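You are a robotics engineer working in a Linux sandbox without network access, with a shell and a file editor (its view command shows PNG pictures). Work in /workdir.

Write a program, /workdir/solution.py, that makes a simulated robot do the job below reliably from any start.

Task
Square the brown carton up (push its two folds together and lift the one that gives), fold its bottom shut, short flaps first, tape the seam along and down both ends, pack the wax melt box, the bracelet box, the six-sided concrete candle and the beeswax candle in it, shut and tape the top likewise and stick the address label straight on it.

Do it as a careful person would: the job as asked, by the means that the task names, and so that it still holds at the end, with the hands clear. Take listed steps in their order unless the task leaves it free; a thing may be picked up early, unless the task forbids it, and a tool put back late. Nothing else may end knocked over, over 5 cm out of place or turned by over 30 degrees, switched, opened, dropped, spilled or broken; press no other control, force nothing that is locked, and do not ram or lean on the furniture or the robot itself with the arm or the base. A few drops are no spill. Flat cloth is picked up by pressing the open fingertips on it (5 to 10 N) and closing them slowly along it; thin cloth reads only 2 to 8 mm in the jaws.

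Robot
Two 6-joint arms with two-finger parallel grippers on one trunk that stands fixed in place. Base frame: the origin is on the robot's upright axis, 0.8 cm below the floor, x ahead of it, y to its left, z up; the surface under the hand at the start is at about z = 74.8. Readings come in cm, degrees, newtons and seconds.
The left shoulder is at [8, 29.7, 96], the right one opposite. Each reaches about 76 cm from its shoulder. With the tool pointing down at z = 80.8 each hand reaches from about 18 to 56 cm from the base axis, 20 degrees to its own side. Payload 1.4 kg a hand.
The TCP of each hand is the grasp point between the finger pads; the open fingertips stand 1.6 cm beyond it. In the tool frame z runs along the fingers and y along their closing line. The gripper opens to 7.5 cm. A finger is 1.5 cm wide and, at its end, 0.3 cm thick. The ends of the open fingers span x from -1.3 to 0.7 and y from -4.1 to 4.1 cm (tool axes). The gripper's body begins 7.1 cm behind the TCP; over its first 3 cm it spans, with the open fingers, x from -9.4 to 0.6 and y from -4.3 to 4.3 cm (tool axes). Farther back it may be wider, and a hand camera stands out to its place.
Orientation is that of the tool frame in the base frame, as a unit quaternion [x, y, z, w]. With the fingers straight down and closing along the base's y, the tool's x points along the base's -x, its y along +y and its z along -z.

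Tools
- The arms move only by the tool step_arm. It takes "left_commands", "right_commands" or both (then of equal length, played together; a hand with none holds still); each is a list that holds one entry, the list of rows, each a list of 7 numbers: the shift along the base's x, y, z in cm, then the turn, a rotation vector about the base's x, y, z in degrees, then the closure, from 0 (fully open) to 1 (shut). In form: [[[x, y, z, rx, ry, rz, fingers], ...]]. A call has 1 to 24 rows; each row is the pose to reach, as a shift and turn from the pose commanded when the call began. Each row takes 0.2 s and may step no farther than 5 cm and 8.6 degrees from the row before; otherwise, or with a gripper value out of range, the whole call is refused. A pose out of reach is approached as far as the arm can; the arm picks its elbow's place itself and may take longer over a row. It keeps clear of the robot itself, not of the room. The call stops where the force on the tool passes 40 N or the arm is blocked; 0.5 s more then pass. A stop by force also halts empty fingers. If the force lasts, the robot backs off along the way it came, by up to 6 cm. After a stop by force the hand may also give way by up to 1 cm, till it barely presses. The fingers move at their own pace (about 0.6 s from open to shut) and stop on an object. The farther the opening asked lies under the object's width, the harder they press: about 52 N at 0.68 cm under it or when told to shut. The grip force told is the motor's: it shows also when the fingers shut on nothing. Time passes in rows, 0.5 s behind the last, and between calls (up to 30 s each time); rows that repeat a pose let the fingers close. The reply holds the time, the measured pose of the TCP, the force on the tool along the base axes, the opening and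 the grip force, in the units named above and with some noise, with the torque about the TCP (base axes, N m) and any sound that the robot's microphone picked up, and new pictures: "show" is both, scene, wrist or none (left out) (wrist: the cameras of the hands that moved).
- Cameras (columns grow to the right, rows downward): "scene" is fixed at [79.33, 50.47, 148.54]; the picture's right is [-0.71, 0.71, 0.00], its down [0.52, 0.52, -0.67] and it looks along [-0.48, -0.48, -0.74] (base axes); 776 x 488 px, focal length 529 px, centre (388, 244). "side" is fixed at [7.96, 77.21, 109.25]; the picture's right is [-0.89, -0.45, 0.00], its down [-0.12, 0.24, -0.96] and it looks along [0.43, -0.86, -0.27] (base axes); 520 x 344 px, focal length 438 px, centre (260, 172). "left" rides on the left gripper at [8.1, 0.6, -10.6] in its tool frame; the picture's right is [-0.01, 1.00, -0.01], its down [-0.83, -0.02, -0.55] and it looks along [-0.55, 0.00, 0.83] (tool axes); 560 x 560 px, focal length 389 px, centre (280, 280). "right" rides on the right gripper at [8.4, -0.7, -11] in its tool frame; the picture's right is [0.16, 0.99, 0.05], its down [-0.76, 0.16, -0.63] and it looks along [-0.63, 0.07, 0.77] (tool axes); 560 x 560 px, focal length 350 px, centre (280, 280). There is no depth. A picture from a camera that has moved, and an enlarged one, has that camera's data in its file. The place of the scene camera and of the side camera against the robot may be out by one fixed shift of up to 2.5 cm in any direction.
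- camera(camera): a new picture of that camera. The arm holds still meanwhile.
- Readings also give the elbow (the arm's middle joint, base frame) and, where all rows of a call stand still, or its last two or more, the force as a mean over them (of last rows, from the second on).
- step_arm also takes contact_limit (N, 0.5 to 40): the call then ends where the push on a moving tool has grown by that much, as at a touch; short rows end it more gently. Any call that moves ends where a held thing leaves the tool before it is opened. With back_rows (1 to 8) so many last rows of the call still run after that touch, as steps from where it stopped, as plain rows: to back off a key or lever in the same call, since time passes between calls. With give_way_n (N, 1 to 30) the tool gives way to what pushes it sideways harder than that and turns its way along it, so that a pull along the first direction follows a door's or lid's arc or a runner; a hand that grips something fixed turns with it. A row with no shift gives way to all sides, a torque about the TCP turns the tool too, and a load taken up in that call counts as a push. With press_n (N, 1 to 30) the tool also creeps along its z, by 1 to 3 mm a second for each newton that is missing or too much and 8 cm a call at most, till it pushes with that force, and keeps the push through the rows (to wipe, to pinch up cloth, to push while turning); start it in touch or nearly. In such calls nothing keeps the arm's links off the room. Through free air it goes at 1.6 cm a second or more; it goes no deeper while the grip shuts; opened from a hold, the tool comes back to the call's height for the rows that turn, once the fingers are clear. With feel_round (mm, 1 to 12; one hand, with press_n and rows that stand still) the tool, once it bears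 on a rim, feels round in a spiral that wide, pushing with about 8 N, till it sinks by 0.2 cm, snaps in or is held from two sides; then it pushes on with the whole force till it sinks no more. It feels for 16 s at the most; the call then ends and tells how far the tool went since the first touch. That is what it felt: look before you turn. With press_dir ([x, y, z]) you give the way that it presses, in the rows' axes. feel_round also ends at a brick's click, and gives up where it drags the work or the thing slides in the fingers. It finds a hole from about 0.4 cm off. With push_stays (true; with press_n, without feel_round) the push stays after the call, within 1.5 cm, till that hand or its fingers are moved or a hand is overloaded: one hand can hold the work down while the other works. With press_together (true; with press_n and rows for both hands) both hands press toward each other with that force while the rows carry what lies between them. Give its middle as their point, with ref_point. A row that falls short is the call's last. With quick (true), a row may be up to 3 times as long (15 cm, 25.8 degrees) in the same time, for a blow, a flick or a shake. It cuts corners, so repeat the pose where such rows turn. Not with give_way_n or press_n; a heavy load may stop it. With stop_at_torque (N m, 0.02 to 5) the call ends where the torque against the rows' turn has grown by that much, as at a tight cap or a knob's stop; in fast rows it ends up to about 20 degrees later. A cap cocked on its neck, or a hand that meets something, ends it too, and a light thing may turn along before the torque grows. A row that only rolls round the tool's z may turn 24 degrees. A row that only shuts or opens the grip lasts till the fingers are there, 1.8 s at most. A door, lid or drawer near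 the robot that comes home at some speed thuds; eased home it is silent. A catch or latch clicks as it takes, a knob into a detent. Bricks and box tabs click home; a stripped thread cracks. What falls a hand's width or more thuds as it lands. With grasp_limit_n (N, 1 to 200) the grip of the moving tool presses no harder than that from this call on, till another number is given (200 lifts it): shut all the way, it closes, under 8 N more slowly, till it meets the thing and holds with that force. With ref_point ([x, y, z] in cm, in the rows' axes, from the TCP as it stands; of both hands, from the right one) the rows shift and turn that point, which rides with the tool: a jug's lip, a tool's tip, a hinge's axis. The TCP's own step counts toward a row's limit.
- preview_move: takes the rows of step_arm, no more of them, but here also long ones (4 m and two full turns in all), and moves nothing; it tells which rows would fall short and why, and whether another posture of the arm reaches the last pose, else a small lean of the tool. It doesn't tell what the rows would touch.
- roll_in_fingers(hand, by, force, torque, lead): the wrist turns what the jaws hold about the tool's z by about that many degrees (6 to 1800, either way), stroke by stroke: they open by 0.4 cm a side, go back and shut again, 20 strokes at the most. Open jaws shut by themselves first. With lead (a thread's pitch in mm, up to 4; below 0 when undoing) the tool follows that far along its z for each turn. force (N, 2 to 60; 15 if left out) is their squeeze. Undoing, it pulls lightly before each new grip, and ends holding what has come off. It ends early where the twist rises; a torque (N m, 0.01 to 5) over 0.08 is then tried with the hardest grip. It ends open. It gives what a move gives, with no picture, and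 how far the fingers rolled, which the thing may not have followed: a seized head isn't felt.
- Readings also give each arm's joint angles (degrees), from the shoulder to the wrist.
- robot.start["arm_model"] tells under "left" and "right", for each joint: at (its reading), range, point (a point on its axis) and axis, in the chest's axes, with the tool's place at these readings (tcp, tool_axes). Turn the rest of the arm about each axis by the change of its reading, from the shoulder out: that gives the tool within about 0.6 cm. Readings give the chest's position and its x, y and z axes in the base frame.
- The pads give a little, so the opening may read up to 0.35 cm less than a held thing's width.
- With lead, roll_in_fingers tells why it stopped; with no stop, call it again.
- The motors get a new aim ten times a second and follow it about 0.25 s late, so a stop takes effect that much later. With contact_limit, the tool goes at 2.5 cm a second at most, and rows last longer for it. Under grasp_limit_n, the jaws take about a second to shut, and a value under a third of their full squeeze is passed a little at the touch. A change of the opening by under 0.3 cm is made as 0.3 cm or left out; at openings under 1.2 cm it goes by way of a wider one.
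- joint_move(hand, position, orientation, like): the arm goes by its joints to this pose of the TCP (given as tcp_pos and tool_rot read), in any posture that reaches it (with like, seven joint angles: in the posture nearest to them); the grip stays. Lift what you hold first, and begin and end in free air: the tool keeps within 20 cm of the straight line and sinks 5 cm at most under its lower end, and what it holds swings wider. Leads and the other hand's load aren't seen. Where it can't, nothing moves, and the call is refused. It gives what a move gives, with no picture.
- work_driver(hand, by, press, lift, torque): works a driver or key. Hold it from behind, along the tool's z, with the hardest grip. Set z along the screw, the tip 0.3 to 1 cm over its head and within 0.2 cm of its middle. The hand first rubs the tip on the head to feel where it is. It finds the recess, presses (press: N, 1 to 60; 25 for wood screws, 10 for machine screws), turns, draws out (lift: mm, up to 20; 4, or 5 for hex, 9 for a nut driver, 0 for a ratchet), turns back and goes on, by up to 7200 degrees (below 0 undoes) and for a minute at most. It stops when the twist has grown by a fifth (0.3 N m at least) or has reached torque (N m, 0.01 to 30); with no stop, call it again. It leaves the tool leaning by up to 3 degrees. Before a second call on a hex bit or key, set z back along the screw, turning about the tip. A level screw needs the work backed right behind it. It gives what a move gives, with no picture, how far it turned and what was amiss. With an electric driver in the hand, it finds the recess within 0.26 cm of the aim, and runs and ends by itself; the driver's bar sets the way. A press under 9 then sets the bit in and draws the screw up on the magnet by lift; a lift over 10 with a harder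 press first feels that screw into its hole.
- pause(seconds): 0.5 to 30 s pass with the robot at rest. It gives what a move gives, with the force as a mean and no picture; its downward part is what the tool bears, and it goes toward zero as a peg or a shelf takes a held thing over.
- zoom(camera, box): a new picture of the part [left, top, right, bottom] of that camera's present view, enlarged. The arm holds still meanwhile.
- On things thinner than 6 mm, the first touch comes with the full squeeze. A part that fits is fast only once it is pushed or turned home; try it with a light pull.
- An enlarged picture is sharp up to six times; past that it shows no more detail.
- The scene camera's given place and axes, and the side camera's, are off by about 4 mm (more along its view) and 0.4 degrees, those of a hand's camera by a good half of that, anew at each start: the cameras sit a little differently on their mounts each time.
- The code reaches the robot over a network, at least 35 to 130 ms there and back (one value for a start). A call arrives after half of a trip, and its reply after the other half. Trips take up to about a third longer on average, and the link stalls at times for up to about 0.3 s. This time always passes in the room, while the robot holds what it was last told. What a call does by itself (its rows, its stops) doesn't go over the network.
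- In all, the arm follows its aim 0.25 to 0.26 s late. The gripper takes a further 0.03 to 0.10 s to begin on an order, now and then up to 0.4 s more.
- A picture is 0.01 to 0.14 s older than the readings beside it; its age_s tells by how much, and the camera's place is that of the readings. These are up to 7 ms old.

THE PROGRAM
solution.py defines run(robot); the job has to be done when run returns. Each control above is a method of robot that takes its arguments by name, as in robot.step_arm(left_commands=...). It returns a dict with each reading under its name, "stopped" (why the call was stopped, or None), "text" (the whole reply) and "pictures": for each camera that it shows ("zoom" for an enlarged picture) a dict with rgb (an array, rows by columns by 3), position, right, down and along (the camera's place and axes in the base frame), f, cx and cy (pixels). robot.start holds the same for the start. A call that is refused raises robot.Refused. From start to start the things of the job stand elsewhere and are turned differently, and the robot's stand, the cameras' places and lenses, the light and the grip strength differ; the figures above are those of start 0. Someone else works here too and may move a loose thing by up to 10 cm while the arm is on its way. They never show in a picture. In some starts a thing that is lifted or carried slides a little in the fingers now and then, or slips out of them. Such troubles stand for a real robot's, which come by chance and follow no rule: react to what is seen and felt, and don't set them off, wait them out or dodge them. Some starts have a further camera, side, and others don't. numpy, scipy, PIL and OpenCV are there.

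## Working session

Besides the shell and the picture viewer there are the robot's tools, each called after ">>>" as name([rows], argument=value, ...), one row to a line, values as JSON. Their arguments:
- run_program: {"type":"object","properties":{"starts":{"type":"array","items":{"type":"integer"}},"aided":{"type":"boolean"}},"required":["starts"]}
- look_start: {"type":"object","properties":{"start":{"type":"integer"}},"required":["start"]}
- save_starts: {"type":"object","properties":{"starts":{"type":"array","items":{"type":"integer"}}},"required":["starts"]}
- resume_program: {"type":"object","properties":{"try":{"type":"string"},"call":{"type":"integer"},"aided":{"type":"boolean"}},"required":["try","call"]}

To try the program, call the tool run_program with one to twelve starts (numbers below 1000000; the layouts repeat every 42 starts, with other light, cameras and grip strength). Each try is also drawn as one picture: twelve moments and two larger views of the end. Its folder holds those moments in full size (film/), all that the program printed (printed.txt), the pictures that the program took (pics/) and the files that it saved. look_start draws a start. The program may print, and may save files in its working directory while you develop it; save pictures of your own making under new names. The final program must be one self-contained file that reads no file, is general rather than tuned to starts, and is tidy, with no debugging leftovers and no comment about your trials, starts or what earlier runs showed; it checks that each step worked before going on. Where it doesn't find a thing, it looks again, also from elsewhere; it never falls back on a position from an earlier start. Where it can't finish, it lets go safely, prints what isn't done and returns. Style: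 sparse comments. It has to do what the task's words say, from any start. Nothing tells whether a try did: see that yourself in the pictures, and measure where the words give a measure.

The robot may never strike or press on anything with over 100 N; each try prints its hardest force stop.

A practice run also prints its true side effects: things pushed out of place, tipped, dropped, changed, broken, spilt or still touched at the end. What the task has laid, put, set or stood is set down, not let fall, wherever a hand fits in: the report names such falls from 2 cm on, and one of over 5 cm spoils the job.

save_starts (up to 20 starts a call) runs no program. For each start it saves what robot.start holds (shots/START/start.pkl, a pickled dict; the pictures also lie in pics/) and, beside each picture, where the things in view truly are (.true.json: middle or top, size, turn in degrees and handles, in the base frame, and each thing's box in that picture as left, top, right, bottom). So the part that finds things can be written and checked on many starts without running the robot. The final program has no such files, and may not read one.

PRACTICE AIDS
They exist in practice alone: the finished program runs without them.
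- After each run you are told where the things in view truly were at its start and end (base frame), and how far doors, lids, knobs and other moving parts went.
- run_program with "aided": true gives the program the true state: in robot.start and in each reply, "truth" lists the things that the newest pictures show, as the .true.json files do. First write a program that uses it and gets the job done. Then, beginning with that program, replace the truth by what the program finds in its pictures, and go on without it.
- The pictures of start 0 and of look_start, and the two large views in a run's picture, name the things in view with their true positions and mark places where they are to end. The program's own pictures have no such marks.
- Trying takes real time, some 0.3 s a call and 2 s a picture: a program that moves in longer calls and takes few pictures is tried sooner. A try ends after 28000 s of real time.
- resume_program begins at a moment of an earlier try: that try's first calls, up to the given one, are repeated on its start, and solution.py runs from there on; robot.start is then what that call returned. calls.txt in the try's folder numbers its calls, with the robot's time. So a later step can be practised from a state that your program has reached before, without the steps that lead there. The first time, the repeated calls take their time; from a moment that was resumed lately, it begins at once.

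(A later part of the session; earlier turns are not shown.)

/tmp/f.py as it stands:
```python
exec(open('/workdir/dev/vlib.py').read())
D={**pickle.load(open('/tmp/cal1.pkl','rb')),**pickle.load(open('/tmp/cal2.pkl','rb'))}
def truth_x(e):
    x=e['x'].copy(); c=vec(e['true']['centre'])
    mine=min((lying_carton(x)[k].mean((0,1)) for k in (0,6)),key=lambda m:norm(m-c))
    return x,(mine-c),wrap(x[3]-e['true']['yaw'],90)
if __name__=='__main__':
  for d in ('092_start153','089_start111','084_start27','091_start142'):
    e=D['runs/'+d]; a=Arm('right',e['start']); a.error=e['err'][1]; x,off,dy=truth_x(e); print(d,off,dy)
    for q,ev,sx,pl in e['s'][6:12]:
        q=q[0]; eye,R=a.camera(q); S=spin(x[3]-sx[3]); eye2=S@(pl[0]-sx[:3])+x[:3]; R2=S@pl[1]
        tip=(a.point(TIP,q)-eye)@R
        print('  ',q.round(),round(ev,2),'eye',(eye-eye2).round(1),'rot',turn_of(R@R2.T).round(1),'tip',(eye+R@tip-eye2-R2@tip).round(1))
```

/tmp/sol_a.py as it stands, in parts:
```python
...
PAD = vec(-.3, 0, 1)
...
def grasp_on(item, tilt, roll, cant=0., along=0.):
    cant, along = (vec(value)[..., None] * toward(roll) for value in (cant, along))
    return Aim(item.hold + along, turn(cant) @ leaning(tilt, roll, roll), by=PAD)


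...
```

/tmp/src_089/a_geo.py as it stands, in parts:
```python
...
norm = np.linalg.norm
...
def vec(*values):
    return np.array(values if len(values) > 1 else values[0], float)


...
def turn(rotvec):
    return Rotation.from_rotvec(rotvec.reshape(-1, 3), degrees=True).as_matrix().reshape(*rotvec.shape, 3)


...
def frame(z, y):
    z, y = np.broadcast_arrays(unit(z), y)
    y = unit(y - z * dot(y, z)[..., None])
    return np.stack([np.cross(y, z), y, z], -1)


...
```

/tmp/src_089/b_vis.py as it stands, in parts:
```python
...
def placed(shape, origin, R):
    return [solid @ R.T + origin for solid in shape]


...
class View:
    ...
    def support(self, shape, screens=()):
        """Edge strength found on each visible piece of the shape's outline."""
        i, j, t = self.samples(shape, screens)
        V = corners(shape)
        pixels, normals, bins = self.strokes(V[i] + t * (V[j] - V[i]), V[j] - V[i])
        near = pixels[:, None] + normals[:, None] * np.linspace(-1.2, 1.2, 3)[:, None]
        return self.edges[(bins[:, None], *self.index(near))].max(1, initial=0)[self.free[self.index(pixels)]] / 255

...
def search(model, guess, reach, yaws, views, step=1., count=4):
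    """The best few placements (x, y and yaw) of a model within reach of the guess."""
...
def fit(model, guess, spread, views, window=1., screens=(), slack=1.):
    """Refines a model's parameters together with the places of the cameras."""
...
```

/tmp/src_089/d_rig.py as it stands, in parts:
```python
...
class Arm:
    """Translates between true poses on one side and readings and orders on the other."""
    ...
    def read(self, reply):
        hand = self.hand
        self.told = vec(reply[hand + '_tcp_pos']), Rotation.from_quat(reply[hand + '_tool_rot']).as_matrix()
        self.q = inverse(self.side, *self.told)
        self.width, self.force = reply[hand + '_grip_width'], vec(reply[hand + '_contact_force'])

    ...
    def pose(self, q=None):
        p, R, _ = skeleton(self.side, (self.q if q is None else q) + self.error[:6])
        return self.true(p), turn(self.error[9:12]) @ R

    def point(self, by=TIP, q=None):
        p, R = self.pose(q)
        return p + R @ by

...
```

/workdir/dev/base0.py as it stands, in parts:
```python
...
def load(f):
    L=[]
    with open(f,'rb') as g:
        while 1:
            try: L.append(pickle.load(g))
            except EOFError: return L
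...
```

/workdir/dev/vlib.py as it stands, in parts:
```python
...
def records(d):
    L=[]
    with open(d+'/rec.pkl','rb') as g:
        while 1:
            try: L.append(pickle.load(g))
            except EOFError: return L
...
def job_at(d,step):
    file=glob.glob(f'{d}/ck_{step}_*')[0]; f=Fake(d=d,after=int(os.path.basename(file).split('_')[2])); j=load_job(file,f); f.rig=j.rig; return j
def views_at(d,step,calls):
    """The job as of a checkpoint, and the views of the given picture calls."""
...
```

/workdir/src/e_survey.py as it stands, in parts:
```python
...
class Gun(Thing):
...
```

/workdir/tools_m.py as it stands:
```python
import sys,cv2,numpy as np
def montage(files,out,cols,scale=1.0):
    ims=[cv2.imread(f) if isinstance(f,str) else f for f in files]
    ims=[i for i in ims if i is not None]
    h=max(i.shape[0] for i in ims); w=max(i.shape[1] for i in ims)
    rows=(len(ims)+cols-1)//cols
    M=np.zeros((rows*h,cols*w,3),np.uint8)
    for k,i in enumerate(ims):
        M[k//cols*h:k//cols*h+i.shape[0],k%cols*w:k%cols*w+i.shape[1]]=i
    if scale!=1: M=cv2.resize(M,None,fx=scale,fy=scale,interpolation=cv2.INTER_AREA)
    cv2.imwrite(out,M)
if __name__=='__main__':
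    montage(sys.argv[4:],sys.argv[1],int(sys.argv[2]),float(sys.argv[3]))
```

```bash
cd /workdir && cat > /tmp/h.py <<'E'
exec(open('/workdir/dev/vlib.py').read())
def log(*a): pass
def carries(d,j):
    R=records(d); C=[]; cur=[]
    for n,tool,k,x in R:
        if 'right_tcp_pos' not in x: continue
        if 2.16<x['right_grip_width']<2.2 and x['right_grip_force']>40:
            g=[u for u in x.get('truth',[]) if 'gun' in u['name']]
            rows=k.get('right_commands',[[0,0]])[0]
            if g: j.right.read(x); cur.append((n,j.right.q,vec(g[0]['centre']),vec(g[0]['handles'][0]),len(rows)==1 or rows[-1]==rows[-2],x['time_s']))
        elif cur: C.append(cur); cur=[]
    return C
out={}
for d in sorted(glob.glob('runs/08[3-9]_start*')+glob.glob('runs/09?_start*')):
    try: j=job_at(d,1)
    except Exception as e: continue
    L=open(d+'/log.txt').read().split('\n'); E=[]
    for i,l in enumerate(L):
        if 'inhand tape gun' in l and 'take_gun' in L[i-1]:
            m=re.search(r'gun ([\d.]+) \[(.*?)\] ERR(\(old\))?\[(.*?)\]',l); E.append((int(l.split()[0]),float(m[1]),vec(m[4].split())))
    out[d]=dict(err=j.right.error.copy(),C=carries(d,j),E=E)
pickle.dump(out,open('/tmp/car.pkl','wb')); print(len(out))
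E
python3 /tmp/h.py; cat > /tmp/i.py <<'E'
__name__='x'
exec(open('/tmp/f.py').read())
K=pickle.load(open('/tmp/car.pkl','rb')); a=Arm('right',D['runs/092_start153']['start'])
rows=[]
for d,e in K.items():
    a.error=e['err']
    for c in e['C']:
        for n,ev,err in e['E']:
            k=[u for u in c if u[0]==n-2]
            if k:
                p,R=a.pose(c[0][1]); m=lambda u:.45*u[2]+.55*u[3]
                rows.append((d[5:],e['err'][:6],a.point((m(c[0])-p)@R,k[0][1])-m(k[0]),p,ev))
rows.sort(key=lambda r:r[1][3])
for r in rows[::4]+rows[-6:]: print(r[0],r[1][3:].round(1),r[2].round(1),r[3].round(),r[4])
A=vec([np.r_[1,r[1][3:]] for r in rows]); B=vec([r[2] for r in rows]); ok=norm(B,axis=1)<2.8
co=np.linalg.lstsq(A[ok],B[ok],rcond=None)[0]; print(co,(B-A@co)[ok].std(0),B[ok].std(0))
E
python3 /tmp/i.py
```

```text
85
089_start119 [-5.2 -0.5 -0.2] [0.4 0.2 0.4] [ 37. -38.  76.] 0.56
090_start133 [-3.3 -2.6 -1.7] [ 0.  -0.4  0.6] [ 40. -48.  76.] 0.64
091_start124 [-2.7  1.2 -0.1] [ 0.3 -0.2  0.3] [ 40. -35.  77.] 0.66
089_start118 [-2.3 -1.  -3.7] [ 0.2 -0.2  0.3] [ 43. -38.  77.] 0.53
083_start92 [-2.2 -0.8  0.4] [-0.1 -0.1  0.5] [ 35. -37.  77.] 0.6
084_start98 [-2.  -1.   0.9] [0.2 0.1 0.2] [ 29. -46.  77.] 0.63
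092_start140 [-1.9 -1.2  1. ] [ 0.3 -0.3  0.4] [ 44. -33.  77.] 0.59
092_start157 [-1.8 -0.6 -0.6] [0.2 0.2 0.5] [ 39. -41.  77.] 0.62
089_start115 [-1.7 -0.9 -0.2] [0.2 0.  0.3] [ 38. -41.  77.] 0.61
090_start129 [-1.6 -2.6 -0.3] [-0.1  0.3  0.5] [ 45. -45.  77.] 0.51
084_start87 [-1.4 -2.6 -0.5] [-0.3  0.4  0.4] [ 45. -45.  77.] 0.45
083_start87 [-1.3 -2.6 -0.6] [-0.1  0.2  0.5] [ 45. -45.  77.] 0.52
090_start136 [-1.1  1.5 -1.7] [0.6 0.  0. ] [ 27. -44.  76.] 0.56
088_start110 [-0.9 -1.3 -2.1] [0.  0.  0.3] [ 38. -32.  77.] 0.6
092_start125 [-0.9  0.9 -2.4] [ 0.4  0.2 -0. ] [ 33. -46.  77.] 0.56
083_start26 [-0.8 -1.3 -1.9] [-0.1 -0.4  0.4] [ 38. -32.  77.] 0.65
092_start152 [-0.7 -1.3 -2.3] [-0.1  0.   0.2] [ 37. -33.  77.] 0.63
083_start68 [-0.6 -1.4 -2.2] [-0.2 -0.1  0.3] [ 38. -32.  77.] 0.61
083_start70 [ 0.3 -1.1 -1.6] [0.1 0.1 0.4] [ 32. -42.  76.] 0.61
092_start154 [ 0.4 -1.2 -1.3] [0.2 0.  0.3] [ 32. -42.  76.] 0.61
084_start97 [0.5 0.2 1.6] [ 0.3 -0.1  0.4] [ 53. -35.  77.] 0.56
089_start112 [ 0.6 -1.2 -0.9] [-0.   0.   0.3] [ 32. -42.  76.] 0.65
089_start113 [ 0.9 -1.9 -1.2] [0.1 0.1 0. ] [ 39. -32.  75.] 0.62
091_start145 [ 1.  -0.2 -1.3] [ 0.2 -0.2  0.2] [ 44. -35.  76.] 0.56
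092_start148 [1.2 0.1 2.1] [ 0.1 -0.1  0.5] [ 30. -28.  76.] 0.6
091_start144 [ 1.2 -0.5  4.2] [0.1 0.1 0.3] [ 53. -39.  76.] 0.56
084_start102 [ 1.2 -0.4  4.3] [0.3 0.2 0.4] [ 52. -39.  76.] 0.53
090_start130 [ 1.3 -0.1 -0.2] [-0.1 -0.   0.3] [ 34. -33.  75.] 0.33
088_start123 [ 1.3  2.7 -0.2] [ 0.4 -0.1  0.3] [ 42. -31.  76.] 0.66
091_start138 [1.4 0.1 0.6] [ 0.4 -0.1  0.4] [ 30. -28.  76.] 0.6
092_start150 [1.5 1.6 1.6] [ 0.5 -0.   0.2] [ 50. -34.  76.] 0.45
088_start165 [1.6 2.5 0.4] [0.6 0.  0. ] [ 42. -31.  76.] 0.62
089_start120 [1.6 0.9 2.1] [0.5 0.2 0.2] [ 30. -29.  76.] 0.59
091_start135 [ 2.3 -0.5 -2.5] [0.6 0.3 0.2] [ 47. -44.  77.] 0.42
090_start135 [ 2.3 -0.5 -2.5] [ 0.5  0.2 -0. ] [ 43. -48.  77.] 0.45
084_start100 [ 3.6 -0.5  1.8] [0.3 0.5 0.1] [ 42. -38.  77.] 0.59
090_start137 [3.8 1.8 0.6] [0.3 0.1 0.3] [ 52. -38.  77.] 0.51
091_start142 [ 3.9 -0.7  1.5] [ 0.4  0.2 -0. ] [ 41. -38.  77.] 0.61
092_start153 [ 9.9 -2.2 -1.2] [2.  0.6 0. ] [ 24. -27.  77.] 0.27
089_start111 [ 9.9 -2.6 -1.7] [ 1.9  0.  -0.4] [ 30. -42.  82.] 0.24
084_start27 [10.5 -2.5 -2. ] [ 2.  -0.6 -1. ] [ 30. -42.  76.] 0.31
089_start111 [ 9.9 -2.6 -1.7] [ 1.9  0.  -0.4] [ 30. -42.  82.] 0.24
089_start111 [ 9.9 -2.6 -1.7] [ 2.1 -0.2 -0.4] [ 30. -42.  76.] 0.25
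083_start27 [10.5 -2.5 -2. ] [ 2.4 -0.3 -0.9] [ 30. -42.  76.] 0.32
083_start27 [10.5 -2.5 -2. ] [ 2.2 -0.4 -0.9] [ 30. -42.  76.] 0.32
084_start27 [10.5 -2.5 -2. ] [ 2.  -0.6 -1. ] [ 30. -42.  76.] 0.31
084_start27 [10.5 -2.5 -2. ] [ 2.3 -0.6 -0.9] [ 30. -42.  76.] 0.28
[[ 0.25 -0.    0.28]
 [ 0.14  0.   -0.06]
 [ 0.    0.01  0.01]
 [-0.03  0.    0.03]] [0.32 0.25 0.2 ] [0.55 0.25 0.29]
```

```bash
cd /workdir && cat > /tmp/j.py <<'E'
exec(open('/workdir/dev/vlib.py').read())
def log(*a): pass
N=0
for d in sorted(glob.glob('runs/08[3-9]_start*')+glob.glob('runs/09?_start*')):
    if int(d.split('start')[1])%42==27: continue
    try: j=job_at(d,1)
    except Exception as e: continue
    L={int(l.split()[0]):l.split()[2] for l in open(d+'/log.txt') if l[0].isdigit() and ':' in l.split()[2]}
    prev=None
    for n,tool,k,x in records(d):
        if 'right_tcp_pos' not in x: continue
        held=2.0<x['right_grip_width']<2.4 and x['right_grip_force']>40
        g=[u for u in x.get('truth',[]) if 'gun' in u['name']]
        if not held:
            if prev is not None and x['right_grip_force']>40 or prev is not None and x['right_grip_width']<1: print(d[5:],n,L.get(n),'OUT',x['right_grip_width'],'after %.0fs'%(x['time_s']-t0))
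            prev=None; continue
        if not g: continue
        j.right.read(x); p,R=j.right.pose(); c,h=((vec(u)-p)@R for u in (g[0]['centre'],g[0]['handles'][0])); cur=(.3*c+.7*h,np.degrees(np.arctan2(*(c-h)[[0,2]])))
        if prev is None: N+=1; t0=x['time_s']
        elif norm(cur[0]-prev[0])>1 or abs(cur[1]-prev[1])>4: print(d[5:],n,L.get(n),(cur[0]-prev[0]).round(1),round(cur[1]-prev[1]),x['right_grip_width'],'after %.0fs'%(x['time_s']-t0))
        prev=cur
print(N)
E
python3 /tmp/j.py
```

```text
084_start102 337 None [ 0.3  0.3 -0.1] 6 2.18 after 14s
084_start96 82 put:1257 OUT 0.0 after 5s
084_start99 214 None [-0.2 -0.5 -0. ] 4 2.18 after 8s
086_start39 257 None [ 0.5  0.8 -0.9] 0 2.18 after 85s
088_start106 253 pick:1225 OUT 0.0 after 2s
088_start106 538 None [ 0.2 -0.5 -0.4] 5 2.18 after 8s
088_start123 523 put:1255 OUT 0.0 after 78s
088_start207 661 pick:1225 OUT 0.0 after 2s
088_start81 218 None [ 0.3 -0.2 -0.3] 5 2.18 after 8s
089_start116 530 None [-0.8 -0.7 -0.8] 2 2.18 after 8s
089_start116 569 put:1273 [ 0.4  0.9 -0. ] 2 2.18 after 88s
090_start126 611 pick:1244 OUT 0.0 after 2s
090_start132 82 put:1274 [-0.1  0.  -0.1] 4 2.16 after 10s
091_start124 508 pick:1244 [ 1.4 -0.1  1.2] 5 2.18 after 2s
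091_start141 72 put:1274 OUT 0.0 after 4s
091_start141 493 pick:1244 OUT 0.0 after 2s
091_start143 625 pick:1244 OUT 0.0 after 2s
092_start147 611 pick:1246 OUT 0.0 after 2s
092_start150 646 pick:1246 OUT 0.0 after 3s
092_start152 664 put:1276 [-0.2 -0.1 -0. ] 5 2.18 after 10s
092_start154 581 pick:1246 [ 2.5 -0.1  1.9] 10 2.13 after 2s
092_start154 586 put:1278 [-0.4  0.1  0.1] -7 2.13 after 11s
092_start155 66 None [-0.2 -0.3 -0. ] 5 2.18 after 8s
092_start155 525 pick:1246 [ 3.  -0.1  1.6] 10 2.13 after 2s
092_start155 526 None [-0.3 -0.3 -0.4] 7 2.13 after 8s
092_start155 537 roll:1925 OUT 0.0 after 23s
092_start156 237 pick:1246 [ 2.9 -0.2  1.3] 3 2.15 after 2s
092_start156 256 None OUT 0.0 after 35s
320
```

```bash
cd /workdir && cat > /tmp/k.py <<'E'
exec(open('/workdir/dev/vlib.py').read())
def log(*a): pass
def cases(runs):
    for d in runs:
        L=open(d+'/log.txt').read().split('\n'); step=0
        for i,l in enumerate(L):
            if ' == ' in l: step=int(l.split()[3])
            if 'inhand tape gun' in l and step in (6,7,13,14):
                m=re.search(r'gun ([\d.]+) \[(.*?)\] ERR(\(old\))?\[(.*?)\]',l)
                yield d,step,int(l.split()[0]),'take' if 'take_gun' in L[i-1] else 'put',float(m[1]),vec(m[4].split())
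def setup(d,step,n):
    j,V=views_at(d,step,[n-1,n]); arm=j.right; grasp=grasp_on(j.gun,43,0)
    R=arm.pose()[1]@grasp.R.T; origin=arm.point(PAD)-R@grasp.point; sliding=frame(Z,grasp.R[:,1])
    def slid(x):
        S=turn(sliding@x[3:]); return origin@R+sliding@x[:3]+grasp.point-S@grasp.point,S
    def model(x): return placed(Gun.held_parts,*(R@part for part in slid(x)))
    g=[t for m,_,_,x in records(d) if m<=n for t in x.get('truth',[]) if 'gun' in t['name']][-1]
    def err(x):
        o,S=(R@part for part in slid(x)); c=vec(g['centre']); h=vec(g['handles'][0]); return np.r_[o-c,o+S@vec(-9.3,-1.9,0)-h]
    return j,V,model,err
if __name__=='__main__':
  for d,step,n,kind,ev,e in cases(['runs/'+r for r in ('092_start155','092_start156','091_start124','092_start153','089_start111','090_start130','092_start154')]):
    j,V,model,err=setup(d,step,n); t=time.time()
    print(d[5:],n,kind,ev,e)
    for name,W in (('both',V),('hand',V[:1]),('scene',V[1:])):
        G=[vec(0,0,-s,0,p,0) for s in (0,1.1,2.2,3.3) for p in (0,6,12,18)]
        F=sorted((fit(model,g,(.3,.3,.3,.5,2,2),W,window=.6,slack=.6) for g in G),key=lambda f:-f.evidence)
        f=F[0]; o=[u for u in F if norm(u.x[:3]-f.x[:3])>.8][0]
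        print('   ',name,round(f.evidence,2),f.x.round(1),'err',err(f.x).round(1),'next',round(o.evidence,2),o.x.round(1)[[2,4]],[len(v.support(model(f.x))) for v in W])
    print('   %.1fs'%(time.time()-t))
E
python3 /tmp/k.py | sed 's/  */ /g'
```

```text
092_start155 210 take 0.52 [0.2 0.1 0.3]
 both 0.53 [-0. 0. -0.1 -0.2 1.6 -0.4] err [ 0.2 0.1 0.3 0.2 -0. 0.2] next 0.37 [-1.6 -1.3] [40, 175]
 hand 0.52 [ 0. 0.1 -0. 0. 1.2 -0.3] err [ 0.3 0. 0.3 0.3 -0. 0.2] next 0.39 [-1.1 17.4] [40]
 scene 0.54 [-0.2 0.1 -0.8 0. 1.1 0.5] err [-0.2 0.6 0.5 -0.4 0.5 0.3] next 0.2 [-3. -2.3] [168]
 1.1s
092_start155 247 put 0.66 [ 0.1 -0. 0.1]
 both 0.64 [-0.2 0. -0. 0.1 2.1 -0.9] err [ 0.1 0. 0.1 -0.1 -0.1 -0.1] next 0.34 [-1.9 -2.6] [31, 186]
 hand 0.41 [-0. 0.1 0.2 0. 4.6 -0.9] err [ 0.2 -0.2 0.1 0.1 -0.2 0.3] next 0.33 [-1. 6.2] [28]
 scene 0.67 [-0.2 -0.1 -0.1 0. 2.2 -0.6] err [-0. 0. 0.1 -0.2 -0.1 -0.1] next 0.63 [-1.4 1.1] [183]
 1.1s
092_start155 529 take 0.18 [ 2.9 -2.7 0.1]
 both 0.35 [-0.7 0.1 -3.5 -0. 15.1 -0.4] err [0.6 0.7 0.1 0.4 0.8 0.1] next 0.29 [-2.3 19.3] [79, 116]
 hand 0.39 [-0.1 -0. -0.1 0. 19.7 0.2] err [ 2.7 -1.6 -0.1 3.1 -2. -0.4] next 0.38 [-0.9 17.7] [178]
 scene 0.37 [-0.8 -0. -3.6 -0.2 14.4 -2.4] err [ 0.3 0.5 -0.1 0.3 0.8 0.1] next 0.27 [-2.5 18.1] [120]
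 1.1s
092_start156 241 take 0.18 [ 2.2 -1.5 -0.4]
 both 0.36 [ 0.3 0.4 -2.8 0.2 8.5 2.1] err [ 1.6 0.8 -0.2 1.8 0.2 -0.6] next 0.32 [-3. 4.5] [129, 105]
 hand 0.56 [-0.6 -0. -2.5 -0. 8.6 0.9] err [ 0.9 0. -0.1 1.2 -0.5 -0.3] next 0.34 [-1.1 6.5] [124]
 scene 0.23 [ 0.1 0. -3.4 0. 1.7 0.7] err [ 1.2 0.6 -0.4 0.9 1. -0.6] next 0.19 [-2.3 5.8] [107]
 1.1s
092_start156 284 put 0.23 [ 4.4 -45.6 -24.8]
 both 0.23 [-0.1 -0.4 0.1 -0. 12.5 -1.7] err [ 4.4 -45.6 -24.7 2.6 -34.9 -28.5] next 0.21 [-0.8 -1.7] [128, 99]
 hand 0.31 [ 0. -0.4 0.2 -0. 12.4 -2. ] err [ 4.5 -45.7 -24.6 2.7 -35. -28.4] next 0.26 [-0.8 -1.8] [132]
 scene 0.13 [-0.1 -0.1 -2.1 0. -0.4 -0.3] err [ 4.7 -45.2 -25.8 2.7 -34.5 -31.7] next 0.12 [ 0. 11.9] [99]
 1.1s
091_start124 227 take 0.66 [ 0.2 -0.2 0.2]
 both 0.65 [-0.3 -0.1 0.1 0.1 -0.1 -0.3] err [ 0.2 -0.3 0.2 0.2 -0.5 0.1] next 0.54 [-1.5 3.4] [44, 140]
 hand 0.63 [-0.2 -0.1 0.1 -0. -0.4 -0. ] err [ 0.3 -0.3 0.2 0.2 -0.4 0.1] next 0.43 [-1.3 5.5] [44]
 scene 0.68 [-0.5 0.1 -1. 0.1 0.5 -0.7] err [-0.5 0.6 0.4 -0.4 0.4 0.4] next 0.67 [-1.9 -0.1] [141]
 1.1s
091_start124 264 put 0.59 [-0. 0.1 0.1]
 both 0.43 [ 0. 0. -0.3 -0.1 2.1 -0.6] err [ 0.1 -0.2 -0.4 -0. -0.3 -0.3] next 0.32 [-3.2 17.2] [56, 0]
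 hand 0.43 [ 0. 0. -0.3 -0.1 2.1 -0.6] err [ 0.1 -0.2 -0.4 -0. -0.3 -0.3] next 0.32 [-3.2 17.2] [56]
 scene 0.0 [0. 0. 0. 0. 0. 0.] err [ 0.1 -0.1 0.1 -0.1 -0.2 -0.1] next 0.0 [-1.1 0. ] [0]
 1.1s
091_start124 512 take 0.49 [ 1. -1.1 0. ]
 both 0.6 [-0.3 -0.1 -1.6 -0. 8.3 -1. ] err [ 0.2 -0.1 0.2 0.2 -0.2 0. ] next 0.54 [-2.5 11.2] [99, 167]
 hand 0.56 [-0.1 -0. -1.7 0. 8.2 -1.2] err [ 0.2 0.1 0.1 0.2 0.1 -0.1] next 0.37 [-0.1 6.2] [102]
 scene 0.65 [-0.5 0.1 -2. 0. 10.7 -1.3] err [-0.2 0.4 0.3 0.1 0.1 0.2] next 0.65 [-3. 8.1] [169]
 1.1s
091_start124 549 put 0.33 [-0.2 0.1 1.3]
 both 0.53 [-0.1 0. -1.6 0. 8.9 -0.9] err [ 0.1 -0.1 0.3 0.1 -0.3 0.2] next 0.38 [-3.3 17.5] [100, 0]
 hand 0.53 [-0.1 0. -1.6 0. 8.9 -0.9] err [ 0.1 -0.1 0.3 0.1 -0.3 0.2] next 0.38 [-3.3 17.5] [100]
 scene 0.0 [0. 0. 0. 0. 0. 0.] err [ 0.1 0.3 2.6 -0.1 -0.1 1.2] next 0.0 [-1.1 0. ] [0]
 1.1s
091_start124 572 take 0.6 [-0.3 0.3 0.3]
 both 0.6 [-0.3 -0.1 -0.3 -0. 2.4 -0.4] err [-0.3 0.4 0.3 -0. -0.2 0.1] next 0.52 [-1.1 1.1] [52, 152]
 hand 0.62 [-0.1 -0.1 0.1 0. -0.7 -0.2] err [ 0.2 -0.1 0.4 0.1 -0.3 0.1] next 0.51 [-0.9 5.4] [44]
 scene 0.64 [-0.5 0.1 -0.9 0. 0.7 -1.2] err [-0.6 0.7 0.5 -0.5 0.5 0.5] next 0.62 [-2.7 -0.8] [154]
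 1.0s
091_start124 583 put 0.44 [-0.2 -0.1 -0.7]
 both 0.45 [ 0. -0.1 -0.3 -0.1 3. -0.6] err [-0.1 -0.2 -0.6 -0.2 -0.2 -0.2] next 0.41 [-1.2 6.6] [58, 0]
 hand 0.45 [ 0. -0.1 -0.3 -0.1 3. -0.6] err [-0.1 -0.2 -0.6 -0.2 -0.2 -0.2] next 0.41 [-1.2 6.6] [58]
 scene 0.0 [0. 0. 0. 0. 0. 0.] err [-0. 0. 0. -0.2 -0.1 -0.1] next 0.0 [-1.1 0. ] [0]
 1.0s
091_start124 618 take 0.62 [ 0.1 -0.3 0.2]
 both 0.62 [-0.2 -0.1 0.1 -0. 0. -0.3] err [ 0.1 -0.3 0.2 0.2 -0.4 0.1] next 0.49 [-1.5 2.9] [45, 147]
 hand 0.57 [-0.1 -0.1 0. 0. -0.9 -0.1] err [ 0.2 -0.3 0.3 0.2 -0.3 0.1] next 0.44 [-1.2 5.9] [48]
 scene 0.64 [-0.4 0.1 -1. 0. 0.6 -0.7] err [-0.5 0.6 0.5 -0.4 0.4 0.4] next 0.63 [-1.8 -0.2] [148]
 1.0s
091_start124 654 put 0.58 [-0.1 0.2 0.2]
 both 0.52 [ 0.2 0. -0.1 -0.1 1.1 -0.7] err [ 0.1 -0.1 0.1 -0. -0.2 -0.1] next 0.46 [-1.1 6.8] [48, 0]
 hand 0.52 [ 0.2 0. -0.1 -0.1 1.1 -0.7] err [ 0.1 -0.1 0.1 -0. -0.2 -0.1] next 0.46 [-1.1 6.8] [48]
 scene 0.0 [0. 0. 0. 0. 0. 0.] err [ 0.1 0.1 0.3 -0.2 -0.1 -0.1] next 0.0 [-1.1 0. ] [0]
 1.0s
092_start153 227 take 0.27 [ 2.4 0.4 -0.1]
 both 0.26 [ 0. -0. -0.1 -0. 7.2 0.2] err [ 2.4 0.4 -0.1 2.8 -0.1 -0.3] next 0.26 [-1. 17.9] [34, 166]
 hand 0.54 [ 0.2 -0.1 -0.7 0.1 4.5 -0.4] err [ 2.3 0.8 -0.3 2.4 0.7 -0.4] next 0.4 [ 0.2 -0.9] [35]
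 scene 0.31 [-0.7 -0.7 -1.2 -0.2 18.6 1.5] err [ 0.5 1.7 -0.1 2. -0.2 -0.8] next 0.28 [-3.5 5.9] [163]
 1.0s
092_start153 267 put 0.43 [ 0.3 -0.4 0.8]
 both 0.51 [-0. -0.1 -0.4 -0.1 9.4 -0.1] err [ 0.3 -0.3 0.2 0.2 -0.3 -0.1] next 0.34 [-2. 17.5] [34, 21]
 hand 0.54 [-0. -0.1 -0.3 -0.1 9.3 -0.1] err [ 0.3 -0.3 0.2 0.2 -0.3 -0.1] next 0.33 [-2. 17.5] [34]
 scene 0.39 [ 0.1 -0.1 -1. 0. 11.7 0.1] err [ 0.4 -0.4 -0.7 0.2 -0.5 -0.6] next 0.36 [-0. 6.2] [32]
 1.0s
092_start153 309 take 0.23 [ 2. 0.5 -0. ]
 both 0.29 [-0.5 -0.7 0.1 -0.2 18. 0.7] err [ 1. 1. -0.2 2.6 -0.9 -0.7] next 0.25 [-3.6 4.5] [132, 160]
 hand 0.54 [ 0.3 -0.1 -0.2 0.1 4.4 -0.4] err [ 2.3 0.7 -0.2 2.4 0.5 -0.4] next 0.36 [-1.1 17.7] [36]
 scene 0.29 [-0.4 -0.7 -0.1 -0.2 19. 0.3] err [ 0.9 1.4 -0.2 2.6 -0.6 -0.7] next 0.29 [-3.5 0.2] [160]
 1.0s
092_start153 398 take 0.27 [ 0.9 2.5 -0.4]
 both 0.27 [-0.3 -0.1 -0. -0.1 7. -0.9] err [ 0.9 2.5 -0.4 2.8 -0.4 -0.3] next 0.26 [-2.5 9.1] [29, 156]
 hand 0.31 [-0.1 0.1 -0.1 -0. 12.7 -0.8] err [ 0.8 3.2 -0.4 3.3 -0.4 -0.5] next 0.25 [-1. 17.1] [121]
 scene 0.27 [-0.2 -0.1 -0. 0. 11.4 0.9] err [ 0.8 2.8 -0.4 3. -0.7 -0.7] next 0.26 [-1.1 6.1] [158]
 1.1s
092_start153 435 put 0.55 [ 0.1 -0.2 0.2]
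 both 0.52 [-0.2 -0.1 0.3 -0.2 -1.4 -0.7] err [ 0.1 -0.2 0.2 0. -0.3 0.4] next 0.39 [-0.6 -2.9] [42, 46]
 hand 0.51 [-0.2 -0.1 0.4 -0. -1.6 -0.8] err [ 0.1 -0.3 0.3 0. -0.4 0.5] next 0.35 [-2.2 6.8] [43]
 scene 0.56 [ 0.2 0. -0.6 0.1 -2.6 -0.6] err [ 0.1 -0.4 -0.7 0. -0.5 -0.7] next 0.22 [-2.2 12.9] [51]
 1.1s
092_start153 476 take 0.23 [ 1.3 2.3 -0.4]
 both 0.28 [ 0.1 -0.2 0. -0.3 17.1 1.2] err [ 1.1 2.7 -0.4 3.5 -0.5 -0.8] next 0.28 [-3.1 13.3] [129, 162]
 hand 0.55 [ 0.1 -0.2 0.5 0.1 -3. -0.4] err [ 2.3 0.7 -0.4 2.6 0. -0.4] next 0.35 [-0.7 16.7] [47]
 scene 0.23 [-0.2 0. -3.3 0. -1. 0.5] err [-0. 3.9 -0. 0.5 2.9 -0.1] next 0.23 [-1.2 5.6] [168]
 1.1s
092_start153 515 put 0.65 [ 0.5 -0.3 0.1]
 both 0.51 [ 0.1 -0.2 -0.1 -0.1 0.2 -0.9] err [ 0.5 -0.4 -0.2 0.4 -0.4 -0.1] next 0.44 [-0.9 -0.3] [49, 43]
 hand 0.61 [ 0.1 -0.1 0.2 -0. -1.8 -0.7] err [ 0.6 -0.4 0.3 0.5 -0.5 0.1] next 0.34 [-0.8 4.7] [48]
 scene 0.55 [ 0.2 -0.2 -0.7 0.1 -1.2 -1.8] err [ 0.3 -0.4 -0.7 0.3 -0.4 -0.8] next 0.36 [ 0.2 10.8] [45]
 1.1s
092_start153 539 take 0.23 [ 1.3 1. -0.7]
 both 0.28 [ 0.2 -0.1 -2.4 0. 0.3 -0.8] err [ 0.8 2.7 -0.2 1.1 2.2 -0.2] next 0.26 [-3.3 0.8] [134, 167]
 hand 0.46 [ 0.1 -0.2 -0.6 0. 3.4 -0.2] err [ 1.7 1.5 -0.3 2.3 0.6 -0.3] next 0.33 [0.6 2.9] [54]
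 scene 0.32 [-0.5 -0.4 -2.3 -0. 5.8 2.5] err [ 0.1 2.7 0.1 0.8 1.4 -0.4] next 0.31 [-1.3 5.9] [159]
 1.1s
092_start153 577 put 0.45 [ 0.5 -0.2 -0.2]
 both 0.46 [ 0.1 -0.2 -0. -0. 5.1 -1. ] err [ 0.6 -0.2 -0.2 0.5 -0.4 0.1] next 0.32 [-0.8 -2.5] [34, 33]
 hand 0.41 [ 0.2 -0.1 0.1 -0.1 -1.1 -0.6] err [ 0.8 -0.3 0.5 0.5 -0.4 -0.2] next 0.28 [-1.1 17.2] [48]
 scene 0.52 [-0.1 -0.3 -0.2 -0. 1. -1.7] err [ 0.4 -0. -0. 0.4 -0.1 -0.3] next 0.25 [-3.3 0.3] [28]
 1.1s
092_start153 839 take 0.27 [ 1.8 0.5 -0.3]
 both 0.3 [-0.5 -0. -1.1 0. 13.4 1.3] err [ 0.1 2.2 0.2 1.7 0.6 -0.2] next 0.28 [0.1 0.8] [43, 176]
 hand 0.55 [ 0.4 -0.1 0.1 0.2 -0.4 -0.1] err [ 2.1 0.6 -0.3 2.2 0.6 -0.4] next 0.38 [-1.1 17.6] [45]
 scene 0.37 [-0.7 -0.2 -1.1 0. 12. 1.8] err [ 0. 1.9 0.2 1.4 0.4 -0.3] next 0.36 [-0.2 11.6] [174]
 1.1s
092_start153 877 put 0.4 [ 0.9 -0.3 0. ]
 both 0.41 [ 0. -0.2 0.1 0.1 5.7 -0.6] err [ 0.9 -0.3 0. 0.8 -0.4 -0.1] next 0.35 [-1.2 17.7] [33, 29]
 hand 0.54 [ 0.1 -0.2 0.2 0.1 5.4 -0.6] err [ 1. -0.3 0.2 0.8 -0.4 -0. ] next 0.37 [-1.3 17.5] [31]
 scene 0.5 [-0. -0.4 0. -0. 11.2 -2.6] err [ 0.4 -0.5 -0.5 0.7 -0.5 0.2] next 0.45 [-0.8 4.9] [32]
 1.1s
089_start111 228 take 0.24 [1.5 0.5 0. ]
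 both 0.38 [-0.3 0.5 -2.1 -0.1 4.9 4.8] err [0.9 2. 1.3 1.1 1. 0.3] next 0.37 [-1.4 1.2] [119, 181]
 hand 0.41 [ 0. -0. -0.2 0. 0.4 0.7] err [ 2. -0.1 0.4 2. -0.3 0. ] next 0.39 [-1.2 6.1] [46]
 scene 0.57 [-0.8 -0.4 -1.6 0. 0.4 -1.3] err [0.5 0.6 0.3 0.6 0.4 0.3] next 0.52 [-2.7 0.3] [182]
 1.2s
089_start111 266 put 0.46 [0.5 0.3 0.2]
 both 0.45 [ 0.1 -0.2 0.1 0. 6.3 -0.8] err [0.5 0.3 0.3 0.2 0.3 0.6] next 0.39 [-2. 11.4] [69, 12]
 hand 0.47 [-0. 0.8 -2. 0. 11.4 5.3] err [ 2. 0.3 -2.3 0.8 0.1 -1.2] next 0.46 [-0. 6.7] [89]
 scene 0.37 [ 0. -0.2 0.1 0. 5.5 -1. ] err [0.5 0.3 0.4 0.3 0.3 0.5] next 0.36 [-0.7 4.4] [12]
 1.1s
089_start111 551 take 0.25 [ 1.3 0.1 -0.7]
 both 0.42 [-0.6 0.5 -1.9 0. 3.4 4.6] err [0.8 1.7 1.7 0.9 0.9 0.7] next 0.38 [-2.8 0.9] [128, 181]
 hand 0.45 [-0.2 0.6 -2.1 0.1 11.4 4.9] err [0.6 2.7 1.6 1.6 1. 0.4] next 0.44 [-1.2 6.3] [88]
 scene 0.57 [-0.7 -0.4 -1.6 -0.1 1.2 1.1] err [0.5 0.9 0.9 0.6 0.5 0.4] next 0.56 [-2.6 0.2] [189]
 1.1s
089_start111 590 put 0.52 [0.5 0.1 0.2]
 both 0.53 [ 0.1 -0.2 -0.2 -0. 1.5 -0.8] err [0.5 0.1 0.2 0.3 0.1 0.1] next 0.34 [-1.9 10.9] [58, 14]
 hand 0.49 [ 0.1 -0.1 -0.2 -0. 1.6 -0.7] err [0.5 0.1 0.1 0.3 0.1 0.1] next 0.43 [-1.9 11. ] [58]
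 scene 0.43 [ 0.1 -0.2 0.1 0. 5.3 -1.2] err [0.4 0.1 0.1 0.3 0.1 0.6] next 0.35 [-0.8 -1. ] [18]
 1.2s
090_start130 243 take 0.41 [-0.5 0.8 0.1]
 both 0.43 [ 0.2 -0.1 -0.3 -0. 1.7 -0.2] err [-0.5 0.9 0.1 -0.3 0.5 -0. ] next 0.36 [-1.1 11.2] [44, 0]
 hand 0.43 [ 0.2 -0.1 -0.3 -0. 1.7 -0.2] err [-0.5 0.9 0.1 -0.3 0.5 -0. ] next 0.41 [-1.1 11.1] [44]
 scene 0.1 [-0. 0.1 -2.2 -0. 0.3 0.7] err [-1.6 2.3 0.4 -1.6 2.1 0.2] next 0.09 [-3.3 11.8] [11]
 1.1s
090_start130 280 put 0.63 [ 0.1 0. -0.4]
 both 0.62 [ 0.2 -0. 0.1 0.1 3.8 0.2] err [ 0. -0.2 -0.1 -0.2 -0.3 0. ] next 0.56 [-0.8 4.1] [18, 118]
 hand 0.38 [ 0.2 0.3 -1.2 0. 11.3 1.9] err [ 0.5 -0. -2. 0.1 -0.4 -0.7] next 0.36 [-3.3 17.8] [67]
 scene 0.7 [-0.1 0.2 0.2 0. 5.3 -0.5] err [ 0.1 0.1 -0.1 0. 0. 0.2] next 0.67 [-0.7 4.7] [123]
 1.1s
090_start130 302 take 0.36 [-0.4 0.6 0.2]
 both 0.4 [ 0.1 -0.1 -0.4 -0. 1.6 -0.2] err [-0.4 0.7 0.1 -0.2 0.3 0. ] next 0.32 [-1. 9.4] [49, 0]
 hand 0.39 [ 0.1 -0.1 -0.4 -0. 1.6 -0.2] err [-0.4 0.7 0.1 -0.2 0.3 0. ] next 0.36 [-3.2 16.4] [48]
 scene 0.06 [-0. 0. -2.2 -0. 18.1 0.2] err [-2.1 3.5 0.1 -0.2 1.1 -0.2] next 0.05 [-3.3 0.2] [9]
 1.1s
090_start130 338 put 0.6 [ 0.1 0.1 -0.5]
 both 0.59 [-0. -0. 0.1 0.1 5. 0.4] err [ 0. 0. -0.1 -0.2 -0.2 0.3] next 0.46 [-1. -0.6] [14, 116]
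 hand 0.39 [ 0.2 -0. -0. -0. 1. 0.4] err [ 0.1 -0.1 0.1 -0.2 -0.3 -0.1] next 0.39 [-1.2 11.9] [32]
 scene 0.68 [-0.1 0.1 0.1 0. 4.9 -0.8] err [ 0.1 0.1 -0.1 0. -0. 0.3] next 0.64 [-0.8 4.4] [115]
 1.1s
090_start130 573 take 0.33 [-0.5 0.5 0.3]
 both 0.35 [ 0.2 -0. -0.9 0. 3.3 0. ] err [-0.6 1.4 0.1 -0.3 0.7 -0.1] next 0.31 [-1.9 -2.7] [65, 9]
 hand 0.39 [ 0.3 -0. -0.8 0. 3.7 -0.1] err [-0.6 1.4 0. -0.2 0.7 -0.1] next 0.37 [-2. 16.1] [66]
 scene 0.15 [-0.1 0.2 -2.3 -0. 0.5 1.2] err [-1.4 2.2 0.5 -1.4 1.9 0.1] next 0.11 [0.1 5.7] [13]
 1.1s
090_start130 610 put 0.59 [ 0.1 0. -0.4]
 both 0.62 [-0.1 -0. 0.2 0.1 4.6 0.5] err [ 0. -0.1 -0.1 -0.2 -0.3 0.2] next 0.53 [-0.8 4.1] [14, 112]
 hand 0.36 [ 0.2 0.4 -1.1 -0. 10.5 1.9] err [ 0.7 -0.3 -1.8 0.3 -0.6 -0.6] next 0.33 [-3.3 17.7] [66]
 scene 0.68 [-0.2 0.1 0.1 0. 4.8 -0.3] err [ 0.1 -0. -0.1 0. -0.1 0.2] next 0.65 [-0.7 4.3] [112]
 1.1s
090_start130 634 take 0.36 [-0.5 0.3 0.3]
 both 0.35 [-0.1 -0.1 -0.2 0. 2. -0.5] err [-0.5 0.3 0.3 -0.3 0. 0.2] next 0.35 [-1.1 5.6] [38, 6]
 hand 0.36 [-0.1 -0.1 -0.2 0. 2. -0.4] err [-0.5 0.4 0.3 -0.3 0. 0.2] next 0.36 [-1. 4.9] [38]
 scene 0.13 [-0. 0.1 -1.1 0. 12. 0.5] err [-1.3 2. 0.3 -0.1 0.4 0. ] next 0.12 [-2.3 18.9] [13]
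 1.1s
090_start130 670 put 0.6 [ 0.1 0.1 -0.3]
 both 0.62 [ 0. -0. 0. 0.1 5.1 0.6] err [ 0.1 -0.1 -0.1 -0.2 -0.3 -0. ] next 0.49 [-0.9 4.8] [16, 109]
 hand 0.4 [ 0.2 0.3 -1.2 0. 11.7 1.9] err [ 0.6 -0.2 -1.9 0.2 -0.6 -0.8] next 0.37 [-2.4 7.1] [68]
 scene 0.66 [-0.1 0.1 0.1 0. 5.5 -0.5] err [ 0.1 0. -0. 0. -0.1 0.1] next 0.64 [-0.8 4.8] [108]
 1.1s
092_start154 210 take 0.64 [-0. -0. 0.3]
 both 0.64 [-0. -0.1 -0. 0.1 -0.6 -0.6] err [-0. -0. 0.3 -0. -0.2 0.2] next 0.53 [-0.9 -1.4] [35, 183]
 hand 0.57 [-0. -0. 0. 0. -0.9 -0.1] err [ 0.1 -0. 0.4 0. -0.2 0.2] next 0.56 [-0.9 4.4] [34]
 scene 0.64 [-0.1 -0.1 -0.1 0.1 -0.4 -0.9] err [-0.1 0.1 0.3 -0.1 -0.1 0.3] next 0.58 [-1.4 -1.9] [183]
 1.1s
092_start154 247 put 0.42 [-0.3 0.6 0.2]
 both 0.45 [ 0.1 -0.2 -0. 0. 0.1 -0.8] err [-0.3 0.7 0.5 -0.4 0.7 0.3] next 0.31 [-1. -1.] [37, 23]
 hand 0.41 [ 0.1 -0.2 -0. 0. -0.2 -0.7] err [-0.3 0.7 0.5 -0.4 0.7 0.2] next 0.4 [-1.1 11.2] [38]
 scene 0.39 [-0. 0. -0. -0. 0.4 -2.2] err [-0.2 0.7 0.5 -0.1 0.8 0.3] next 0.35 [-1.1 -0. ] [24]
 1.0s
092_start154 483 take 0.61 [-0.1 -0.2 0.3]
 both 0.58 [ 0. -0.1 -0.1 0.1 -0.1 -0.5] err [-0.1 -0.1 0.4 -0. -0.2 0.3] next 0.53 [-1.4 -1.6] [35, 184]
 hand 0.55 [-0. 0. -0.3 0. 1.7 0.3] err [-0.3 0.3 0.6 -0. -0.1 0.3] next 0.45 [-2.1 10.8] [47]
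 scene 0.64 [-0.2 0.1 -0.8 0.2 -1.1 -1.4] err [-0.5 0.4 0.6 -0.4 0.4 0.6] next 0.54 [0. 2.5] [186]
 1.1s
092_start154 520 put 0.44 [-0.3 0.2 0.4]
 both 0.43 [ 0.1 0.1 0.1 -0. -0. -0. ] err [ 0.2 0.3 0.5 -0. 0.2 0.3] next 0.42 [-0.9 5.5] [33, 5]
 hand 0.47 [ 0.2 0.4 -0.9 -0. 5.5 1.3] err [ 0.6 0.2 -1.1 0.2 -0. -0.4] next 0.43 [0.1 0. ] [59]
 scene 0.37 [-0. 0.1 -0. -0. 6.2 -1.1] err [ 0. 0.2 -0.2 0. 0.1 0.6] next 0.34 [-1.1 0.2] [20]
 1.0s
```

```bash
cd /workdir && cat > /tmp/l.py <<'E'
import glob,re,collections
C=collections.Counter()
for f in sorted(glob.glob('runs/0[6-9][0-9]_start*/log.txt')):
    L=open(f).read().split('\n')
    for i,l in enumerate(L[:-1]):
        m=re.search(r' take:\d+ R.* w(2\.\d\d)',l); k=re.search(r' pick:\d+ R.* w(2\.\d\d)',L[i+1])
        if m and k:
            C[m[1],k[1]]+=1
            if float(m[1])-float(k[1])>.015: print(f,l.split()[0],m[1],k[1])
print(sorted(C.items()))
E
python3 /tmp/l.py; grep -n "width" src/g_carton.py src/i_pack.py | head -20
```

```text
runs/080_start58/log.txt 230 2.18 2.14
runs/081_start63/log.txt 602 2.20 2.17
runs/081_start63/log.txt 765 2.20 2.17
runs/088_start105/log.txt 200 2.20 2.18
runs/089_start111/log.txt 223 2.20 2.18
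runs/089_start146/log.txt 277 2.20 2.17
runs/090_start126/log.txt 50 2.20 2.17
runs/092_start154/log.txt 580 2.18 2.13
runs/092_start155/log.txt 524 2.18 2.13
runs/092_start156/log.txt 236 2.18 2.15
[(('2.16', '2.16'), 14), (('2.17', '2.17'), 79), (('2.18', '2.13'), 2), (('2.18', '2.14'), 1), (('2.18', '2.15'), 1), (('2.18', '2.18'), 385), (('2.19', '2.18'), 7), (('2.19', '2.19'), 89), (('2.20', '2.17'), 4), (('2.20', '2.18'), 2), (('2.20', '2.20'), 19)]
src/i_pack.py:14:    return grasp._replace(point=dot(S, grasp.point[..., None, :]) + good.width / 2 * sin(norm(rotvec, axis=-1))[..., None] * Z,
src/i_pack.py:102:        best, flaw = self.rig.choose({arm: q}, cost, 1.3, opening=good.width + .6, shape=self.screens(good), alone=True)
src/i_pack.py:104:        log('pack', good.name, slots[best], 'flaw %.1f pick %.1f' % (flaw, picks[g, k]), margin(q[best]).round(), self.rig.gap(arm, q[best], good.width + .6, self.screens(good), True), tilts[g], alongs[g], cants[k], lean[best], self.room_for(good, sites[best], dots(self.screens(good, self.carton))).round(1))
src/i_pack.py:147:        self.release(good, site + tuck, good.width + 1)
src/i_pack.py:203:        if arm.width < LABEL_IN_JAWS:
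src/i_pack.py:214:        if not len(right.load) or right.width < LABEL_IN_JAWS:
```

```bash
cd /workdir && grep -n "def make_room" -B2 -A32 src/g_carton.py; dev/l.sh 092 153 7 8 150 | grep -E "TROUBLE|take:|pick:1240|stretch|strip" | head -50
```

```text
129-        return np.concatenate([seen_from_base(self.drag_way(goal, f)[..., None, :], sheet).point for f in fractions], -2)
130-
131:    def make_room(self):
132-        """Chooses where to square the carton, and moves what lies in the way or will be hard to get at."""
133-        now = self.carton.x[:4]
134-        sites = np.vstack([now, self.sites(range(36, 54, 2), range(-4, 21, 2), range(-110, -69, 10))])
135-        cost = norm(wrap(sites - vec(43, 8, self.level, -90)) / vec(8, 8, 1, 25), axis=1) / 2 + .6 * (sites != now).any(1)
136-        aims = {self.left: [poke_fold(1, 0, 1.5, 0), *map(stop_fold, (100, 118, 135))],
137-                self.right: [poke_fold(-1, 1, 1.5, 0), fork_fold(90), fork_fold(135)]}
138-        aims[self.right] += [seen_from_base(vec(0, 0, 0, 180), aim) for aim in self.tube_pinch(90)]
139-        self.goal = self.choose_site(sites, cost, dots([cuboid(-12, 27, -9, 13, 0, 0)]), aims, [*self.goods, self.gun])
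140-        zone = [self.swept(self.goal, np.linspace(.4, 1, 4)), self.work_zone()]
141-        for arm, own in aims.items():
142-            centres, radii = arm.balls(postures(arm, self.goal, own), 2)
143-            zone += [(centres + np.outer(radii, unit(out - Z))).reshape(-1, 3) for out in (X, Y, -X, -Y)]
144-        zone = np.vstack(zone)
145-        for item in [*sorted(self.goods, key=lambda good: norm(good.x[:3] - shoulder(1)) - 5 * good.height), self.gun]:
146-            if self.room_for(item, item.x, zone) < 1 or self.awkward(item, item.x) > (1.5 if item is self.gun else 4):
147-                self.rig.stand_by(self.rig.other(self.arm_for(item)))
148-                self.set_aside(item, np.vstack([zone, self.swept(self.goal, (0, .2))]))
149-
150-    def drag(self):
151-        """Slides the flat carton under two fingertips to where both hands reach its folds."""
152-        for _ in range(8):
153-            self.find(self.left, self.carton, 36)
154-            now = self.carton.x[:4]
155-            off = wrap(self.goal - now)
156-            if norm(off[:2]) < 2.2 and abs(off[3]) < 5:
157-                return
158-            way = [self.drag_way(self.goal, f) for f in np.linspace(0, min(1, 50 / (abs(off[3]) + 1)) ** .67, 5)]
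159-            back = spin(-(now[3] + way[-1][3]) / 2)
160-            nearer = np.interp((now[:3] + SHORT / 2 * toward(now[3]))[0], (42, 52), (0, 4))
161-            aims = {}
162-            for arm in self.rig.arms:
163-                point = SHORT / 2 * X + back @ vec(-nearer, 10 * arm.side, 1.2)
235 475s stretch [False] 
248 502s stretch [False,False] 
257 518s stretch [False,False,False] 
270 550s !!TROUBLE the tape did not run off in one piece
275 556s strip 0.2135882352941176 [0.43 -1.55 0.] -4.064064278737057
301 623s pick:1240 R[29.4 -43.3 74.9] F[0 1 3] w4.98 m6 C[47.0,4.3,86.9] y-145 t90 w91/89 B97,100,91,89 T-,-,-,2 
303 624s take:1203 R[29.4 -43.3 74.9] F[-2 1 2] w2.18 m6 C[47.0,4.3,86.9] y-145 t90 w91/89 B97,100,91,89 T-,-,-,2 
316 649s stretch [False] 
329 677s stretch [False,False] 
338 693s stretch [False,False,True] riprip
345 712s !!TROUBLE stopped in row 7 (right hand): the held thing left the tool; the commanded pose is now the measured one
353 720s strip 0.36642390289449106 [0.39 -1.06 0.] -0.4068658953766686
360 738s pick:1240 R[24.3 -29. 75.1] F[-4 0 3] w4.99 m-2 C[47.8,2.3,86.9] y-143 t90 w89/91 B92,96,73,50 T-,-,2,- 
362 740s take:1203 R[24.8 -29. 75.1] F[1 2 7] w2.22 m-1 C[47.8,2.2,86.9] y-143 t90 w89/91 B92,96,72,50 T-,-,2,- 
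363 743s !!TROUBLE stopped in row 6 (right hand): the held thing left the tool; the commanded pose is now the measured one
391 800s pick:1240 R[23.2 -27.9 75.1] F[0 -1 2] w5.04 m-2 C[46.8,2.4,86.9] y-145 t90 w87/93 B92,-,90,89 T-,-0,-,-1 
393 801s take:1203 R[23.6 -28.1 75.2] F[-1 -1 7] w2.19 m-2 C[46.8,2.4,86.9] y-145 t90 w87/93 B92,-,90,89 T-,-0,-,-1 
405 822s stretch [np.False_] rip
418 850s stretch [np.False_,False] snap
426 865s stretch [np.False_,False,False] 
438 889s !!TROUBLE the tape did not run off in one piece
444 897s strip 0.31290691033695023 [0.08 0.27 0.] -0.7046282318641559
469 949s pick:1240 R[23.2 -29.5 75.] F[-2 -3 3] w5.02 m-2 C[47.0,2.1,86.9] y-145 t90 w88/92 B92,96,90,90 T-,-,-,0 
471 950s take:1203 R[23.7 -29.8 75.2] F[1 2 7] w2.18 m-2 C[47.0,2.1,86.9] y-145 t90 w87/92 B92,96,90,90 T-,-,-,0 
483 973s stretch [True] riprip
496 1000s stretch [True,True] ripriprip
506 1018s stretch [True,True,False] 
518 1042s !!TROUBLE the tape did not run off in one piece
524 1050s strip 0.5609548167092924 [0.24 0.03 0.] -0.4955895299690525
532 1065s pick:1240 R[22.6 -30.9 75.] F[-1 1 3] w4.98 m-2 C[47.6,1.7,86.9] y-143 t90 w88/92 B92,96,90,90 T-,-,-,0 
534 1066s take:1203 R[23.2 -31.1 75.2] F[0 4 5] w2.19 m-2 C[47.6,1.7,86.9] y-143 t90 w88/92 B92,96,90,90 T-,-,-,0 
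546 1094s stretch [True] rip
559 1121s stretch [True,True] ripripriprip,riprip,rip
568 1137s stretch [True,True,True] ripriprip
585 1166s strip 0.726489086200518 [0.09 -0.01 0.] -0.5199736634668355
```

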